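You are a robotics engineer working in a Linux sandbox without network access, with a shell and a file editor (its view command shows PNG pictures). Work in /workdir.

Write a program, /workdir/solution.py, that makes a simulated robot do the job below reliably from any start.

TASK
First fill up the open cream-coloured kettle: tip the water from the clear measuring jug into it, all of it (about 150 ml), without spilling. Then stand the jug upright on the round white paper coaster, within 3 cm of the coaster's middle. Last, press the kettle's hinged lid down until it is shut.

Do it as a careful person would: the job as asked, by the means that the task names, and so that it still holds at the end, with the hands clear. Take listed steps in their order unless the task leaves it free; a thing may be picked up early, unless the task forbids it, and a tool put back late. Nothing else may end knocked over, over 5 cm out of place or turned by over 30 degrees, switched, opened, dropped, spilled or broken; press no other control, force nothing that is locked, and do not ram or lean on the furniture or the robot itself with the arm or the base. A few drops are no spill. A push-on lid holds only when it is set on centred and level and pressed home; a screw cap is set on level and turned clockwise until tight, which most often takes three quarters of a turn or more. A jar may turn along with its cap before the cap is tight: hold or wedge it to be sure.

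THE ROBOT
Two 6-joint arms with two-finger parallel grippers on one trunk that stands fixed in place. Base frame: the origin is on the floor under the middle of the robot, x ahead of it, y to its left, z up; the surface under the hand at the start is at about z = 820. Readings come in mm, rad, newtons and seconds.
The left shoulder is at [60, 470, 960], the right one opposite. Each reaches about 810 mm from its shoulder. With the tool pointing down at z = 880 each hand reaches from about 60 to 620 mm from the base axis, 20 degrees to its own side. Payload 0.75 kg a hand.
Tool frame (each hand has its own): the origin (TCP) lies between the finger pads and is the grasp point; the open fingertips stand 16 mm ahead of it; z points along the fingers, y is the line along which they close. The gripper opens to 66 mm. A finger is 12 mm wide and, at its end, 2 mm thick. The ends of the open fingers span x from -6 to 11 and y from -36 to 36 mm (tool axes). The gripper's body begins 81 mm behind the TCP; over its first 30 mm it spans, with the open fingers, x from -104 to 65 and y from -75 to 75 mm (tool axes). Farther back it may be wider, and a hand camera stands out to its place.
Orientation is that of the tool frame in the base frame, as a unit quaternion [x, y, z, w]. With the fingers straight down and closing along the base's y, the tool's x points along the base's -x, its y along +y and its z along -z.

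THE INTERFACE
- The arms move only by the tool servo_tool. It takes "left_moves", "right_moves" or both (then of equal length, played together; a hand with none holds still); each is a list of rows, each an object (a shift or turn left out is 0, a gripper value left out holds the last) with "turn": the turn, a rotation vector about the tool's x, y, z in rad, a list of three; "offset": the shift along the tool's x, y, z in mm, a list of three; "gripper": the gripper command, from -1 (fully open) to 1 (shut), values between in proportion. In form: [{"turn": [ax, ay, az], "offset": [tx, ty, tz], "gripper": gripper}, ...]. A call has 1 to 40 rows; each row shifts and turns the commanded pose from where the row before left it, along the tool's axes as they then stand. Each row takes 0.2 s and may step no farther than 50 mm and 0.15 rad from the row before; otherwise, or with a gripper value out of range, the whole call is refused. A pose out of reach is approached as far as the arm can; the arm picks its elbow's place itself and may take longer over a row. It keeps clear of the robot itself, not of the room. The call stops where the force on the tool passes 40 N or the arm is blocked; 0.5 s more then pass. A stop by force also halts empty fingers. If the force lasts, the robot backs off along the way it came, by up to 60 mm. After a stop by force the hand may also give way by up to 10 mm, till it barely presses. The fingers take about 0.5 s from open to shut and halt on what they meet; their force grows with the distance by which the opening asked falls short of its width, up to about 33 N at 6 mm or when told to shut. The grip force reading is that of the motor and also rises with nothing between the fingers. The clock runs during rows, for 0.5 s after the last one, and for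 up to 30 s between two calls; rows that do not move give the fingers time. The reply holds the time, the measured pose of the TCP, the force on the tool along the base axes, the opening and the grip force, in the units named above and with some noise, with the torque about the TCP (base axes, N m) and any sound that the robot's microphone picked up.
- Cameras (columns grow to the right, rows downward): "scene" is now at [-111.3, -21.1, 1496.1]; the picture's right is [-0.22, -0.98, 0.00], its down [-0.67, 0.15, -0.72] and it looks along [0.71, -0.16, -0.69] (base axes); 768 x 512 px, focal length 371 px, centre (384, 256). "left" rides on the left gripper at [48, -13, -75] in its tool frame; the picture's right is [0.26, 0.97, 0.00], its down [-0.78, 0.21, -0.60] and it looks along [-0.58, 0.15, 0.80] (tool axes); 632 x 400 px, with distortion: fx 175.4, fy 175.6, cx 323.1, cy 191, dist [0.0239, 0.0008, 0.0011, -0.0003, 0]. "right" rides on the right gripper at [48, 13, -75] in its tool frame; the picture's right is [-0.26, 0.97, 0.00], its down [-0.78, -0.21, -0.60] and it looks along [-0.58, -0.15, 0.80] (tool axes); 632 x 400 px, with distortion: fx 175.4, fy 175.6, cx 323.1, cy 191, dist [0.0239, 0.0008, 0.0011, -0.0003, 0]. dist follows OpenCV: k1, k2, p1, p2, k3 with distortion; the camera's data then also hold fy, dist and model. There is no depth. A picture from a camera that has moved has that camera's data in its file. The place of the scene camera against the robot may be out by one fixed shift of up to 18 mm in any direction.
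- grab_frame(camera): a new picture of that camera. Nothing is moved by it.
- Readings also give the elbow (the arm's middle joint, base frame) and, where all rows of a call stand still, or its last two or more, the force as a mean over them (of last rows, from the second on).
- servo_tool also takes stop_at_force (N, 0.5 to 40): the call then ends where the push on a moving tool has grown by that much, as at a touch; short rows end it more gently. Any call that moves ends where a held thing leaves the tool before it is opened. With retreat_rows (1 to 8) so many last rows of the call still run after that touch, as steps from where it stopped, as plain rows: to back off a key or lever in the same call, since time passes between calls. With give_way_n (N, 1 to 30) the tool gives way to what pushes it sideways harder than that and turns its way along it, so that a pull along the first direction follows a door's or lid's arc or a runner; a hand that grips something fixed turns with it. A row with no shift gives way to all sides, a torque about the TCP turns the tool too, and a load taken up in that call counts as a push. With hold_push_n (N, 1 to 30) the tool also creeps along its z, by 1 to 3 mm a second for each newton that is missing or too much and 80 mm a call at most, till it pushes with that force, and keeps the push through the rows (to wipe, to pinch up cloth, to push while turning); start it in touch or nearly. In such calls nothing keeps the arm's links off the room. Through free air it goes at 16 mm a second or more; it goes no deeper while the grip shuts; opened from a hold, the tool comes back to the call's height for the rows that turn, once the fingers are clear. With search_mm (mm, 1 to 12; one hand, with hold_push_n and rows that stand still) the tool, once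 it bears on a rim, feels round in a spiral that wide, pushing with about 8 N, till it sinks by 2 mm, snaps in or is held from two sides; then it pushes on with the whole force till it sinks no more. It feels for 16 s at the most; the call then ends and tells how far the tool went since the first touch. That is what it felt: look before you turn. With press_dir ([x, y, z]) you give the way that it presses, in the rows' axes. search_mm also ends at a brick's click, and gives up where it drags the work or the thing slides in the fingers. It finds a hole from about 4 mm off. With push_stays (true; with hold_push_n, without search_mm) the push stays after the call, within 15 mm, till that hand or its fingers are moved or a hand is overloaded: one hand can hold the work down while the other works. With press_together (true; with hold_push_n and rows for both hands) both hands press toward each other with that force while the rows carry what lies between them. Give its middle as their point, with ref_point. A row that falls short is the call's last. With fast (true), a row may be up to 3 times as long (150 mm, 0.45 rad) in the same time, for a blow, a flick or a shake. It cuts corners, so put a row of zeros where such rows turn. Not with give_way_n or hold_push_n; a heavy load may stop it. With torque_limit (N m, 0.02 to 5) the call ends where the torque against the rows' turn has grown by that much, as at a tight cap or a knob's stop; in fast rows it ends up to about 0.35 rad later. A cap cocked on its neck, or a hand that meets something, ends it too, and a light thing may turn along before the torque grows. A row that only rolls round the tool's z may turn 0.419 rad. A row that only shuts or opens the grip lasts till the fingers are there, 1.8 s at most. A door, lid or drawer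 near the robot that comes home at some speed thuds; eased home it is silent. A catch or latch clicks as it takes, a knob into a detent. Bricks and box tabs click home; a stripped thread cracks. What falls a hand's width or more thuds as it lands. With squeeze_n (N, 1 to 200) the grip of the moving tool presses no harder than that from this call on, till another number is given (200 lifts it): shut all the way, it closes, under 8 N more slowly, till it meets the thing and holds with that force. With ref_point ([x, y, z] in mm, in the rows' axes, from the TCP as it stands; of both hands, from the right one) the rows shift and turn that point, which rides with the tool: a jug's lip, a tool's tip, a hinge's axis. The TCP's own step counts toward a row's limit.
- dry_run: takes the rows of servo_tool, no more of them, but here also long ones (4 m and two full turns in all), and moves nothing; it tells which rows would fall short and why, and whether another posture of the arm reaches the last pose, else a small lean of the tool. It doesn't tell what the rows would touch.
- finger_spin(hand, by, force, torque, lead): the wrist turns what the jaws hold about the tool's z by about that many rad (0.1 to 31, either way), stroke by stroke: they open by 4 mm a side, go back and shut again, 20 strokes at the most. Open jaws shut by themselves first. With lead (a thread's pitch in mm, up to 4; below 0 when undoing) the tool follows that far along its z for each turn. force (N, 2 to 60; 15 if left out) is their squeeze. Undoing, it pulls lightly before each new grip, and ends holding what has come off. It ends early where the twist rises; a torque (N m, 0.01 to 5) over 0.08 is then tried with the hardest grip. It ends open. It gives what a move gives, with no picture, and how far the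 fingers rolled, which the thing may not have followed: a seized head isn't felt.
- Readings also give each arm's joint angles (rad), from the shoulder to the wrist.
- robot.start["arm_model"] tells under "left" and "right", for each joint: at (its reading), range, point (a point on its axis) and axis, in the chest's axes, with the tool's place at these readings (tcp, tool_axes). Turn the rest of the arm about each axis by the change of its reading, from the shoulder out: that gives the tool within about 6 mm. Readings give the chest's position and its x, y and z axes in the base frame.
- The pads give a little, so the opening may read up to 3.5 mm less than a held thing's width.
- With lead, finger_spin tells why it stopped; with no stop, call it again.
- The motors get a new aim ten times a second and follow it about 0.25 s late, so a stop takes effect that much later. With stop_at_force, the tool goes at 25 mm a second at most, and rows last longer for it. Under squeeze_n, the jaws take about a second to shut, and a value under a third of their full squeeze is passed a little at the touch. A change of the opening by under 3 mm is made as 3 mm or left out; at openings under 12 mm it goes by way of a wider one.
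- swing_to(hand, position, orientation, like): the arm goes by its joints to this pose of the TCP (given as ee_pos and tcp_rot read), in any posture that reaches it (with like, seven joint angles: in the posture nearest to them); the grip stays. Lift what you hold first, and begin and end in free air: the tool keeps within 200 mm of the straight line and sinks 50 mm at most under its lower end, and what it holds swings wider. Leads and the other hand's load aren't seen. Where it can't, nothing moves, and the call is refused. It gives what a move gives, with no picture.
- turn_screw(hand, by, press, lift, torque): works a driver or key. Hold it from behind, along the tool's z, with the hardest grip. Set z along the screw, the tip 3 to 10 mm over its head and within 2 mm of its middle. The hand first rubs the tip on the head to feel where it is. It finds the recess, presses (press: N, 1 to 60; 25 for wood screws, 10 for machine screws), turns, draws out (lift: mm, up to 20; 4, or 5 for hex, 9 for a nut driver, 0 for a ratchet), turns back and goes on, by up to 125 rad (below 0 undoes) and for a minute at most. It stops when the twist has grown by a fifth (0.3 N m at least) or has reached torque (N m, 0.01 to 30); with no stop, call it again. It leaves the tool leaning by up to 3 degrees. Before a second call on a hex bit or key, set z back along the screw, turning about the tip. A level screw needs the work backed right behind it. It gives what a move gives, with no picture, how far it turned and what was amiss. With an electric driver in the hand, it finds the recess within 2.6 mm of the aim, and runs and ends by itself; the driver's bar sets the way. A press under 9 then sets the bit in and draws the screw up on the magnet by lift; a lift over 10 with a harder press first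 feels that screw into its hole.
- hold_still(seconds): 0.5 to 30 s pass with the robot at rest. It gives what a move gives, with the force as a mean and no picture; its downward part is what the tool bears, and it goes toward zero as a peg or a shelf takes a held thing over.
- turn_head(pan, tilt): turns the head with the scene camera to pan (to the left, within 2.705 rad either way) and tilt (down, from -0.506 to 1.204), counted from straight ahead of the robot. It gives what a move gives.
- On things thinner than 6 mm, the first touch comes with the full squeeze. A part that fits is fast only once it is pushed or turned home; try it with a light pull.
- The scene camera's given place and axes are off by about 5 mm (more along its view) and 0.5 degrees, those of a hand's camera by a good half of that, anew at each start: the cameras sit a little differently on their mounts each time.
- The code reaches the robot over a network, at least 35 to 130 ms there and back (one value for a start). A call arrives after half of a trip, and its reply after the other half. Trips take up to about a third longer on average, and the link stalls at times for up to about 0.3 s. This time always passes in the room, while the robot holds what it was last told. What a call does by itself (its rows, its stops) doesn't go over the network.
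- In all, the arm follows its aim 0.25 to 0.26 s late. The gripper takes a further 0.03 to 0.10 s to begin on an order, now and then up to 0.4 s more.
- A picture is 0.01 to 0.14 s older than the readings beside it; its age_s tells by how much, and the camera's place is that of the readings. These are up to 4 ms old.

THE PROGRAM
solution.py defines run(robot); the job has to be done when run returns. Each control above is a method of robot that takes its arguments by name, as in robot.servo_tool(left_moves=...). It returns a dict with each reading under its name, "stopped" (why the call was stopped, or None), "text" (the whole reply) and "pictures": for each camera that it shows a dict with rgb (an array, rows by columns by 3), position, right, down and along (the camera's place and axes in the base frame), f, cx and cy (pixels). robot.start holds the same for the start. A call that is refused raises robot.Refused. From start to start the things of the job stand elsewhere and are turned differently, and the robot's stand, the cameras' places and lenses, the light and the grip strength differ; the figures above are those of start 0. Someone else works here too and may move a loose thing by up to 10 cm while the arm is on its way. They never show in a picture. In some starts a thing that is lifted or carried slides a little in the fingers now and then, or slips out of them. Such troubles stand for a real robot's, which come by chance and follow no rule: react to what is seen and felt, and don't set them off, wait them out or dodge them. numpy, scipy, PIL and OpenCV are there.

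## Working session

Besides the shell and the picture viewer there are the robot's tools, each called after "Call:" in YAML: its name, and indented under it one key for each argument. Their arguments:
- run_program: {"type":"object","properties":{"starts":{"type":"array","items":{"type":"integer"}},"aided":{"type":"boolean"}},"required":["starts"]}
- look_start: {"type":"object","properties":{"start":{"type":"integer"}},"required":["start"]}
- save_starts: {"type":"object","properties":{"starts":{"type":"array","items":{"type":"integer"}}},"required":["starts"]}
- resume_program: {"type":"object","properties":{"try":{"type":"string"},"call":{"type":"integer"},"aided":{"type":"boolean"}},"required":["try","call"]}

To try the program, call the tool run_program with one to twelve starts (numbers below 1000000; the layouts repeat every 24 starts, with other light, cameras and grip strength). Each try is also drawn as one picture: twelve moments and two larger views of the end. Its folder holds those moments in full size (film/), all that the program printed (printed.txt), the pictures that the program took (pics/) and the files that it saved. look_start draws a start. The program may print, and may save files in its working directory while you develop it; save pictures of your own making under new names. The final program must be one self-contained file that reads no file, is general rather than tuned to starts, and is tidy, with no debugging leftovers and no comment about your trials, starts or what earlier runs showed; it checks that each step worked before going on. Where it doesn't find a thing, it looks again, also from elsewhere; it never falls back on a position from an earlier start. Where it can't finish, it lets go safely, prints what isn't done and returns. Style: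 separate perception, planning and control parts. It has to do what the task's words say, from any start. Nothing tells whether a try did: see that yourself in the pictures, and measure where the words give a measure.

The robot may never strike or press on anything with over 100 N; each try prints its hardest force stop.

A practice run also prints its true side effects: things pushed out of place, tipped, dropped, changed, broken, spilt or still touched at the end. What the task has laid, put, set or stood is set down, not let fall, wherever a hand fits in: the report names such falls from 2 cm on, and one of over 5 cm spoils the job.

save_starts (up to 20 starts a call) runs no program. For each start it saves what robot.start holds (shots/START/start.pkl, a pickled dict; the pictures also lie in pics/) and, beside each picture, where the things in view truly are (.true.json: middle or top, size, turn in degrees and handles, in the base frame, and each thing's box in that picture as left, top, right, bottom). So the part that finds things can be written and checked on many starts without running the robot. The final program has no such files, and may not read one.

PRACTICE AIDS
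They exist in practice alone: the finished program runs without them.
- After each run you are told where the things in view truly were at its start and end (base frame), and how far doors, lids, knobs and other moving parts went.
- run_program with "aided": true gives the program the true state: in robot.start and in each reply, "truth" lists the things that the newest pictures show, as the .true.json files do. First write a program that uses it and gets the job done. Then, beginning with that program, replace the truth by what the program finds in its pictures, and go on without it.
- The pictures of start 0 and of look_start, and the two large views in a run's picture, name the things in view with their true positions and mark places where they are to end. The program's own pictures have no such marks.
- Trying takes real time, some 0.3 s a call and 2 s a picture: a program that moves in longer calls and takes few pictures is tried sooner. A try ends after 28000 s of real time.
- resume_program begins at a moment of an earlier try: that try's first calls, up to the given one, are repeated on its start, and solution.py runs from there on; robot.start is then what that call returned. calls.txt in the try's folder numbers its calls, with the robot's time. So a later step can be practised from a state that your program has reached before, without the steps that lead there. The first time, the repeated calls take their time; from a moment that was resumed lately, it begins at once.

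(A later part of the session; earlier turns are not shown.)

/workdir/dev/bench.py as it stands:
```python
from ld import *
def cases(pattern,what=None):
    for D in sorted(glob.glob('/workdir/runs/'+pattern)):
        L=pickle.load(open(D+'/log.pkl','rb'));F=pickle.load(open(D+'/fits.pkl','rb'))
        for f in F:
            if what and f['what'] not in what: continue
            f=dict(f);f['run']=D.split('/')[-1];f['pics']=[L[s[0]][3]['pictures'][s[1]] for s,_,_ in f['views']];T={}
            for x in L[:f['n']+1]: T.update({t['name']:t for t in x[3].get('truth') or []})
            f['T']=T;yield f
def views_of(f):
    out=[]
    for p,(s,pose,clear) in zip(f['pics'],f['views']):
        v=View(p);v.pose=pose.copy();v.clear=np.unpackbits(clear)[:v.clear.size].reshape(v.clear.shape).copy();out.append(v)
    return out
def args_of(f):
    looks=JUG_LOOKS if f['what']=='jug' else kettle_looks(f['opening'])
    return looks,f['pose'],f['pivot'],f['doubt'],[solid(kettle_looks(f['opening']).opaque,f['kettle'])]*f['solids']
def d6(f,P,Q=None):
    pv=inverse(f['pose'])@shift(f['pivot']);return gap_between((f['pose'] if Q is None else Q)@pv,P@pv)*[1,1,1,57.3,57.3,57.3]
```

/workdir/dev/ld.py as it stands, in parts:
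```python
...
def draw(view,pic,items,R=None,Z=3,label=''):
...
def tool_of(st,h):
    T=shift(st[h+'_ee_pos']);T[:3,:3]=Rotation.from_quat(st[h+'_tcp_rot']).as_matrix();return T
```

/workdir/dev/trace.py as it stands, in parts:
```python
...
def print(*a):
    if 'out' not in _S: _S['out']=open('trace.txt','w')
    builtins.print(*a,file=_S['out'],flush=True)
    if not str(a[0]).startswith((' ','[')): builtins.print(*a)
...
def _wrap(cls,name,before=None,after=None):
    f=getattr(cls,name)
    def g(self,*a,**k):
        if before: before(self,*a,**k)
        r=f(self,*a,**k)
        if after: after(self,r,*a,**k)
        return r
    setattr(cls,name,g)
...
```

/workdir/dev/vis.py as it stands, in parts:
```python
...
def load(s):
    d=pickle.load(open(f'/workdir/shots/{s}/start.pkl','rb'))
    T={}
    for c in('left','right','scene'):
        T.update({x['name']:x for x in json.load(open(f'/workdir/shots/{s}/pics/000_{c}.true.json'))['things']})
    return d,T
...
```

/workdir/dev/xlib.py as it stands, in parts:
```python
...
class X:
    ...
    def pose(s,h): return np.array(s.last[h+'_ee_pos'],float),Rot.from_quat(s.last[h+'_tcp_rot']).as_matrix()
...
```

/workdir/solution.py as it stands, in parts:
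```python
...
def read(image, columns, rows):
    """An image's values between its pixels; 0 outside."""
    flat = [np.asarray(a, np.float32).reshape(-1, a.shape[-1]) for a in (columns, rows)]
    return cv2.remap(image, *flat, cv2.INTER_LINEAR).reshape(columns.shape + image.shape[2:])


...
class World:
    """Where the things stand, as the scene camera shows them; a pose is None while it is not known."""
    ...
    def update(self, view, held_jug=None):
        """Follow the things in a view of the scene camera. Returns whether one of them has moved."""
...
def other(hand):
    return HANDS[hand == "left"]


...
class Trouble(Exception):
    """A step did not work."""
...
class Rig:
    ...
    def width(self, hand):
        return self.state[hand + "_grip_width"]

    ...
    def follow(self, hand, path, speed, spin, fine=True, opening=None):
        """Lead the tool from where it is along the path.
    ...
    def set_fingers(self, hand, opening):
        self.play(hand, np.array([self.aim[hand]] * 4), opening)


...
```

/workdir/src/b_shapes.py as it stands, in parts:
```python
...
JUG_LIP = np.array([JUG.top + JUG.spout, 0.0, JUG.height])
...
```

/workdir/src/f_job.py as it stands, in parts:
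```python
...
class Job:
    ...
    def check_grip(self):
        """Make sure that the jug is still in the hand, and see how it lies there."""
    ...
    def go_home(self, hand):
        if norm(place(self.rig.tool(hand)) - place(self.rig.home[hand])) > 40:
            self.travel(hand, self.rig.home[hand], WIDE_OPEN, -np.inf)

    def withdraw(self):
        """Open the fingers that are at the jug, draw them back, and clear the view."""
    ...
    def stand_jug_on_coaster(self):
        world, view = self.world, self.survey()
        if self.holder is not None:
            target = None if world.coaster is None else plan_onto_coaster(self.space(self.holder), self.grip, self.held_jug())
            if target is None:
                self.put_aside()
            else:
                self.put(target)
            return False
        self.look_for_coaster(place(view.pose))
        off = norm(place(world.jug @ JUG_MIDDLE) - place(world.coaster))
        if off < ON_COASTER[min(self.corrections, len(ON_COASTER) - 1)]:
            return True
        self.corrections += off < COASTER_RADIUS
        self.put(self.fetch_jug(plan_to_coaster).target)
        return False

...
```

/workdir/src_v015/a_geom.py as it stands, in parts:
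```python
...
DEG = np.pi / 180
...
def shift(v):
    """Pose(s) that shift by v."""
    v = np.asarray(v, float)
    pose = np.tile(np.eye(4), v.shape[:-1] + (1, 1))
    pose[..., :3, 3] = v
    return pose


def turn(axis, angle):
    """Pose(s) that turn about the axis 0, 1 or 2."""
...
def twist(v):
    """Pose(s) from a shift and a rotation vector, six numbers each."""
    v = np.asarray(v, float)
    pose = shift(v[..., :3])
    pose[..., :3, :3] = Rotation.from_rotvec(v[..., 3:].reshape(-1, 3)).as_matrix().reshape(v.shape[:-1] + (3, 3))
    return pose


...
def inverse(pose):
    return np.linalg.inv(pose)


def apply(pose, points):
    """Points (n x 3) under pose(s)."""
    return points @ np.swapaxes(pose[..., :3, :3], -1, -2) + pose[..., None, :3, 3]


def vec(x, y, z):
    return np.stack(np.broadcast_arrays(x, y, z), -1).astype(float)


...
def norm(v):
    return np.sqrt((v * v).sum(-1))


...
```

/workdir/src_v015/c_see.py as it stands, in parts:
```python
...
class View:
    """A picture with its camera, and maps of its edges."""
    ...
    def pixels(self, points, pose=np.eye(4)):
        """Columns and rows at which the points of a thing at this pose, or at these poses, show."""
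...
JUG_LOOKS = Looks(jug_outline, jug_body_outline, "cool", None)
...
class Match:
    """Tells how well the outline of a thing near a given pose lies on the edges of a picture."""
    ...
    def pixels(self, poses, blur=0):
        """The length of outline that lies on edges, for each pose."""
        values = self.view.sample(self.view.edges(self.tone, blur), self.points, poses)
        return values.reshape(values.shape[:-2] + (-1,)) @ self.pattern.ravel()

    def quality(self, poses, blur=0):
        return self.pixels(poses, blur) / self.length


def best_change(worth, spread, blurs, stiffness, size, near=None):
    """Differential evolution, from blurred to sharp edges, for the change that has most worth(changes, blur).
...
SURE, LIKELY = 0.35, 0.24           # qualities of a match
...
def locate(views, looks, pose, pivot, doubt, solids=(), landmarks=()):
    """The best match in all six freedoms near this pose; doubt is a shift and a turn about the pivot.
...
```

```bash
cd /workdir/dev; cat > k10.py <<'E'
# would the in-hand check follow a slide?
from bench import *
part=int(sys.argv[1]); rng=np.random.default_rng(part)
def run_cases():
    for D in sorted(glob.glob('/workdir/runs/017_*'))[part::2]:
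        L=pickle.load(open(D+'/log.pkl','rb'))
        F=[f for f in cases(D.split('/')[-1],['jug']) if f['doubt']==(5.0,0.05)]
        for f in F[::2]:
            cam=f['views'][0][0][1]; st=[x[3] for x in L[:f['n']+1] if 'left_ee_pos' in x[3]][-1]
            v=views_of(f)[0]
            tool=v.pose@inverse(View(f['pics'][0]).pose)@tool_of(st,cam)
            yield f,v,tool
def narrow(v,a,P): return locate([v],a[0],P,a[2],(5.0,0.05),a[4])
def wide(v,a,P,tool,n):
    if n.quality>=SURE+0.07: return n
    r=max((narrow(v,a,tool@turn(1,t)@inverse(tool)@P) for t in (-0.4,-0.27,-0.14,0.14,0.27,0.4)),key=lambda f:f.quality)
    return r if r.quality>n.quality+0.06 else n
res={}
for f,v,tool in run_cases():
    a=args_of(f); true=f['found']
    for name,ang,sh in (('none',0,0),('small',5,5),('mid',11,8),('big',20,10)):
        s=rng.choice([-1,1]); th=rng.uniform(0,2*np.pi)
        P=tool@shift([sh*np.cos(th),0,sh*np.sin(th)])@turn(1,s*ang*DEG)@inverse(tool)@(true if ang else f['pose'])
        n=narrow(v,a,P); w=wide(v,a,P,tool,n)
        lip=lambda J:apply(J,JUG_LIP[None])[0]
        res.setdefault(name,[]).append([norm(lip(P)-lip(true))]+[x for r in (n,w) for x in (norm(lip(r.pose if r.quality>LIKELY else P)-lip(true)),r.quality)]+[f['q']])
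for k,a in res.items():
    a=np.array(a); print(k,len(a),'before',np.median(a[:,0]).round(),'narrow bad',(a[:,1]>12).sum(),'wide bad',(a[:,3]>12).sum(),'q of bad narrow',np.sort(a[a[:,1]>12,2]).round(2)[-8:],'wide bad:',a[a[:,3]>12][:,3:].round(2).tolist()[:8])
E
export OMP_NUM_THREADS=1 OPENBLAS_NUM_THREADS=1; time (python3 k10.py 0 > /tmp/a0 2>&1 & python3 k10.py 1 > /tmp/a1 2>&1; wait); cat /tmp/a0 /tmp/a1
```

```text
none 34 before 3.0 narrow bad 0 wide bad 1 q of bad narrow [] wide bad: [[19.34, 0.45, 0.37]]
small 34 before 7.0 narrow bad 1 wide bad 1 q of bad narrow [0.48] wide bad: [[14.48, 0.48, 0.55]]
mid 34 before 12.0 narrow bad 27 wide bad 25 q of bad narrow [0.55 0.56 0.57 0.57 0.59 0.61 0.61 0.65] wide bad: [[25.2, 0.47, 0.45], [14.17, 0.49, 0.5], [15.93, 0.44, 0.46], [18.12, 0.39, 0.46], [19.03, 0.45, 0.37], [19.11, 0.46, 0.51], [21.35, 0.47, 0.5], [12.19, 0.57, 0.54]]
big 34 before 21.0 narrow bad 33 wide bad 17 q of bad narrow [0.45 0.48 0.49 0.49 0.51 0.51 0.52 0.54] wide bad: [[39.08, 0.45, 0.45], [21.64, 0.43, 0.5], [39.49, 0.49, 0.37], [23.78, 0.43, 0.5], [23.57, 0.38, 0.4], [12.57, 0.46, 0.45], [34.91, 0.48, 0.59], [32.25, 0.49, 0.58]]
none 34 before 4.0 narrow bad 0 wide bad 2 q of bad narrow [] wide bad: [[20.44, 0.45, 0.35], [20.91, 0.47, 0.4]]
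small 34 before 7.0 narrow bad 4 wide bad 6 q of bad narrow [0.48 0.49 0.49 0.51] wide bad: [[12.85, 0.48, 0.45], [13.22, 0.51, 0.68], [16.04, 0.49, 0.48], [15.46, 0.49, 0.44], [15.41, 0.51, 0.45], [28.42, 0.42, 0.35]]
mid 34 before 13.0 narrow bad 27 wide bad 23 q of bad narrow [0.52 0.52 0.53 0.54 0.57 0.58 0.6  0.61] wide bad: [[17.95, 0.43, 0.45], [13.33, 0.52, 0.6], [16.44, 0.54, 0.66], [20.35, 0.58, 0.71], [16.93, 0.53, 0.53], [23.53, 0.45, 0.5], [13.13, 0.48, 0.51], [20.69, 0.61, 0.58]]
big 34 before 15.0 narrow bad 30 wide bad 14 q of bad narrow [0.44 0.44 0.44 0.44 0.45 0.55 0.57 0.57] wide bad: [[29.38, 0.44, 0.71], [26.95, 0.45, 0.53], [20.51, 0.57, 0.58], [23.16, 0.55, 0.7], [24.32, 0.44, 0.56], [12.43, 0.56, 0.57], [30.06, 0.43, 0.5], [20.35, 0.44, 0.64]]
real	0m50.733s
user	1m37.181s
sys	0m0.880s
```

```bash
cd /workdir/dev; cat > k10.py <<'E'
# would the in-hand check follow a slide?
from bench import *
part=int(sys.argv[1]); rng=np.random.default_rng(part)
def run_cases():
    for D in sorted(glob.glob('/workdir/runs/01[57]_*'))[part::2]:
        L=pickle.load(open(D+'/log.pkl','rb'))
        F=[f for f in cases(D.split('/')[-1],['jug']) if f['doubt']==(5.0,0.05)]
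        for f in F[::2]:
            cam=f['views'][0][0][1]; st=[x[3] for x in L[:f['n']+1] if 'left_ee_pos' in x[3]][-1]
            v=views_of(f)[0]
            tool=v.pose@inverse(View(f['pics'][0]).pose)@tool_of(st,cam)
            yield f,v,tool
def narrow(v,a,P): return locate([v],a[0],P,a[2],(5.0,0.05),a[4])
def slid(v,a,P,tool,n):
    m=Match(v,JUG_LOOKS,P,a[4])
    def at(c): return tool@twist(c[...,[0,0,1,0,2,0]]*[1,0,1,0,1,0])@inverse(tool)@P
    c=best_change(lambda c,b:m.pixels(at(c),b),(14,10,0.2),(4,2,1),3+m.length/100,80)
    r=narrow(v,a,at(c))
    return r,c
res={}
for f,v,tool in run_cases():
    a=args_of(f); true=f['found']; down=(inverse(tool)@true)[:3,2]*[1,0,1]
    for name,ang,sh in (('none',0,0),('down8',0,8),('down15',2,15),('down25',3,25),('rot11',11,6),('rot20',20,8)):
        s=rng.choice([-1,1])
        P=tool@shift(sh*down)@turn(1,s*ang*DEG)@inverse(tool)@(true if sh else f['pose'])
        n=narrow(v,a,P); w,c=slid(v,a,P,tool,n)
        pts=np.array([JUG_LIP,[0,0,0]])
        err=lambda J:norm(apply(J,pts)-apply(true,pts)).max()
        res.setdefault(name,[]).append([err(P),err(n.pose),n.quality,err(w.pose),w.quality,f['q']])
pickle.dump(res,open(f'/tmp/slide{part}.pkl','wb'))
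E
export OMP_NUM_THREADS=1 OPENBLAS_NUM_THREADS=1; time (python3 k10.py 0 > /tmp/a0 2>&1 & python3 k10.py 1 > /tmp/a1 2>&1; wait); cat /tmp/a0 /tmp/a1
cat > k11.py <<'E'
import pickle,numpy as np
R=[pickle.load(open(f'/tmp/slide{p}.pkl','rb')) for p in (0,1)]
for k in R[0]:
    a=np.array(R[0][k]+R[1][k]); s=f'{k:7} n{len(a)} before {np.median(a[:,0]):.0f} narrow bad {(a[:,1]>12).sum()} (med {np.median(a[:,1]):.0f})'
    for m in (0,.03,.06,.1):
        e=np.where(a[:,4]>a[:,2]+m,a[:,3],a[:,1]); s+=f' | m{m}: {(e>12).sum()} max {e.max():.0f}'
    print(s)
E
python3 k11.py
```

```text
none    n143 before 4 narrow bad 0 (med 0) | m0: 3 max 17 | m0.03: 2 max 15 | m0.06: 2 max 15 | m0.1: 1 max 15
down8   n143 before 8 narrow bad 11 (med 7) | m0: 11 max 19 | m0.03: 12 max 19 | m0.06: 12 max 19 | m0.1: 11 max 19
down15  n143 before 16 narrow bad 107 (med 15) | m0: 86 max 28 | m0.03: 94 max 28 | m0.06: 97 max 25 | m0.1: 104 max 25
down25  n143 before 26 narrow bad 143 (med 25) | m0: 135 max 39 | m0.03: 135 max 35 | m0.06: 135 max 35 | m0.1: 139 max 35
rot11   n143 before 21 narrow bad 126 (med 16) | m0: 29 max 24 | m0.03: 51 max 29 | m0.06: 80 max 29 | m0.1: 103 max 29
rot20   n143 before 37 narrow bad 143 (med 30) | m0: 53 max 36 | m0.03: 58 max 36 | m0.06: 63 max 39 | m0.1: 79 max 39
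real	1m49.475s
user	3m32.085s
sys	0m0.875s
```

```bash
cd /workdir/dev; cat > k12.py <<'E'
from bench import *
ims=[]
for run in ('017_start46080','017_start82035','017_start585246'):
    F=[f for f in cases(run,['jug']) if f['doubt']==(5.0,0.05)]
    row=[]
    for f in (F[1],F[5]):
        v=views_of(f)[0];a=args_of(f);m=Match(v,JUG_LOOKS,f['found'],a[4])
        zs=np.arange(-30,31,5.)
        print(run,f['n'],round(m.length),m.quality(f['found']@shift(vec(0,0,zs)),0.7).round(2))
        row.append(draw(v,f['pics'][0],[(m,f['found'])],Z=1,label=run+' '+str(f['n'])))
    ims.append(np.hstack(row))
cv2.imwrite('/workdir/m1.png',np.vstack(ims))
E
python3 k12.py
```

```text
017_start46080 15 641 [0.05 0.06 0.1  0.17 0.25 0.32 0.44 0.32 0.23 0.16 0.15 0.17 0.16]
017_start46080 32 660 [0.06 0.11 0.16 0.19 0.27 0.4  0.54 0.4  0.3  0.22 0.16 0.13 0.09]
017_start82035 14 662 [0.16 0.18 0.18 0.21 0.25 0.36 0.45 0.36 0.32 0.31 0.31 0.24 0.19]
017_start82035 31 633 [0.08 0.1  0.11 0.15 0.17 0.3  0.44 0.34 0.27 0.2  0.18 0.19 0.21]
017_start585246 14 588 [0.11 0.13 0.17 0.23 0.32 0.42 0.59 0.46 0.41 0.35 0.3  0.28 0.27]
017_start585246 31 609 [0.16 0.16 0.19 0.21 0.32 0.39 0.51 0.41 0.31 0.24 0.21 0.16 0.16]
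```

View /workdir/m1.png

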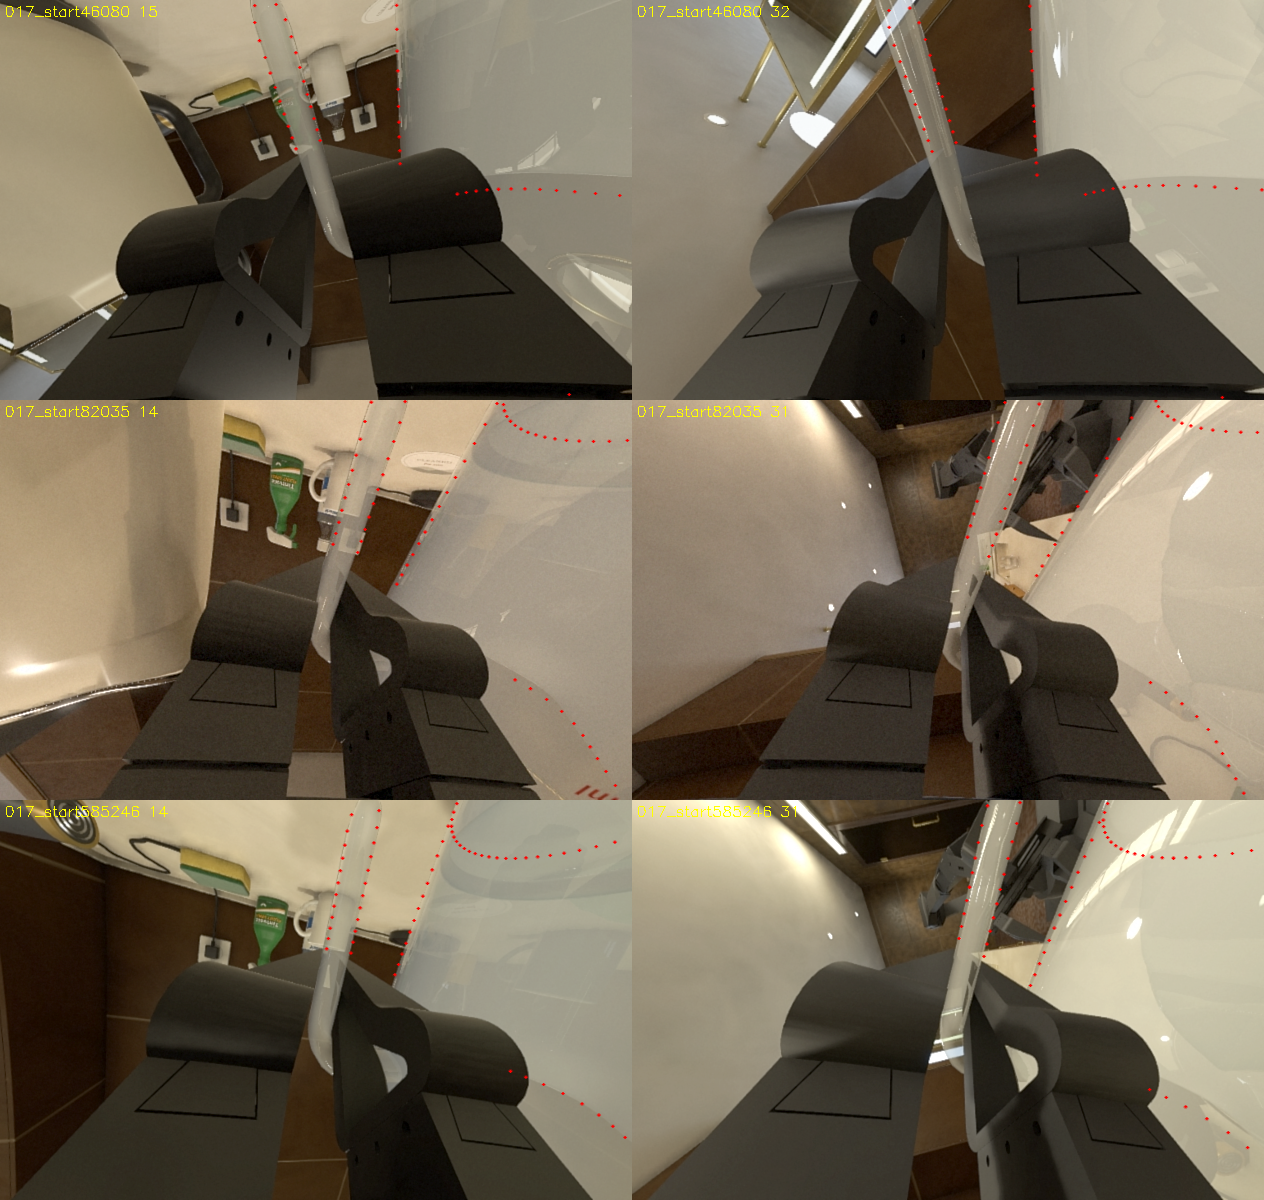

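```bash
cd /workdir; python3 - <<'E'
p='src/f_job.py'; s=open(p).read()
s=s.replace('''            if self.holder is not None:
                self.go_home(other(self.holder))
            elif self.world.kettle is not None:
                self.withdraw()
            return step()''','''            if self.holder is not None:
                self.check_grip()
                self.go_home(other(self.holder))
            elif self.world.kettle is not None:
                self.withdraw()
            return step()''')
open(p,'w').write(s)
E
cat > dev/inject.py <<'E'


# ---- development fault injection (not part of the final program)
_KETTLES={(475,-147):0,(489,-226):1,(377,-82):2,(377,-73):3,(407,-145):4,(390,-161):5,(373,-79):6,(516,-170):7,(447,-123):8,(342,-118):9,(493,-148):10,(306,-190):11,(543,-237):12,(473,-65):13,(355,-161):14,(374,-128):15,(416,-77):16,(394,-77):17,(358,-115):18,(456,-77):19,(386,-123):20,(419,-171):21,(403,-117):22,(390,-128):23}
def _mode():
    if 'mode' not in _S:
        c=[t for t in _S['spy'].start['truth'] if t['name']=='kettle'][0]['centre']
        _S['mode']=MODES[min(_KETTLES.items(),key=lambda kv:np.hypot(kv[0][0]-c[0],kv[0][1]-c[1]))[1]]; print('INJECT',_S['mode'])
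    return _S['mode']
def _once(*names):
    if _mode()[0] in names and not _S.get('fired'):
        _S['fired']=1; print('  injected now'); return _mode()
def _fake(P,m): return shift([m[1],m[2],0])@P@turn(2,m[3]*DEG)
def _pre(name,modes,what):
    f=globals()[name]
    def g(first,*a):
        w=_S['job'].world; m=_once(*modes)
        if m: setattr(w,what(m),_fake(getattr(w,what(m)),m)); 
        if m and isinstance(first,Space): first.kettle=w.kettle
        return f(first,*a)
    globals()[name]=g
_pre('plan_pour',('jug','kettle0'),lambda m:m[0].rstrip('0'))
_pre('choose_pour',('kettle1',),lambda m:'kettle')
_pre('plan_lid',('kettle2',),lambda m:'kettle')
_pre('plan_onto_coaster',('coaster',),lambda m:'coaster')
_pre('plan_to_coaster',('coaster2','jug2'),lambda m:m[0].rstrip('2'))
_uc=World.update_coaster
def _uc2(self,view,jug):
    if _mode()[0]=='nocoaster' and view.dist is None and self.coaster is None: return
    _uc(self,view,jug)
World.update_coaster=_uc2
def _loosen(job,width,rows):
    h=job.holder; g=lambda w:{'gripper':float(np.clip(1-w/33,-1,1))}
    job.rig.state=job.rig.robot.servo_tool(**{h+'_moves':[g(width)]*rows+[g(0)]*4})
def _bc(self,path):
    full=not _S.get('poured')
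    m=_once('slide_full' if full else 'slide_empty')
    if m: _loosen(self,self.rig.width(self.holder)+m[1],m[2])
_wrap(Job,'carry',_bc)
_wrap(Job,'pour',None,lambda *a:_S.update(poured=1))
def _at(self,r,hand,grip):
    if _once('drop'):
        rig=self.rig; rig.set_fingers(hand,30); rig.follow(hand,rig.tool(hand)@shift([0,0,-45]),60,0.3); rig.set_fingers(hand,0)
        raise Trouble('stopped: something')
_wrap(Job,'take',None,_at)
E
cat > build.sh <<'E'
#!/bin/sh
cd /workdir
case "$1" in
dev) cat src/[a-z]_*.py dev/aid.py dev/trace.py > solution.py;;
inject) cat src/[a-z]_*.py dev/aid.py dev/trace.py dev/modes.py dev/inject.py > solution.py;;
*) cat src/[a-z]_*.py > solution.py;;
esac
python3 -m py_compile solution.py && rm -rf __pycache__
E
cat > dev/modes.py <<'E'
MODES={0:('jug',60,70,15),2:('jug',90,-20,-20),3:('kettle1',60,-70,10),4:('kettle1',-30,85,-15),7:('kettle2',-70,60,15),15:('coaster',-50,-80,0),16:('jug2',70,-50,10),23:('nocoaster',),17:('slide_full',3,1),1:('slide_empty',3,1),20:('drop',),9:('kettle0',80,40,20)}
E
./build.sh inject
```

```text
(no output)
```

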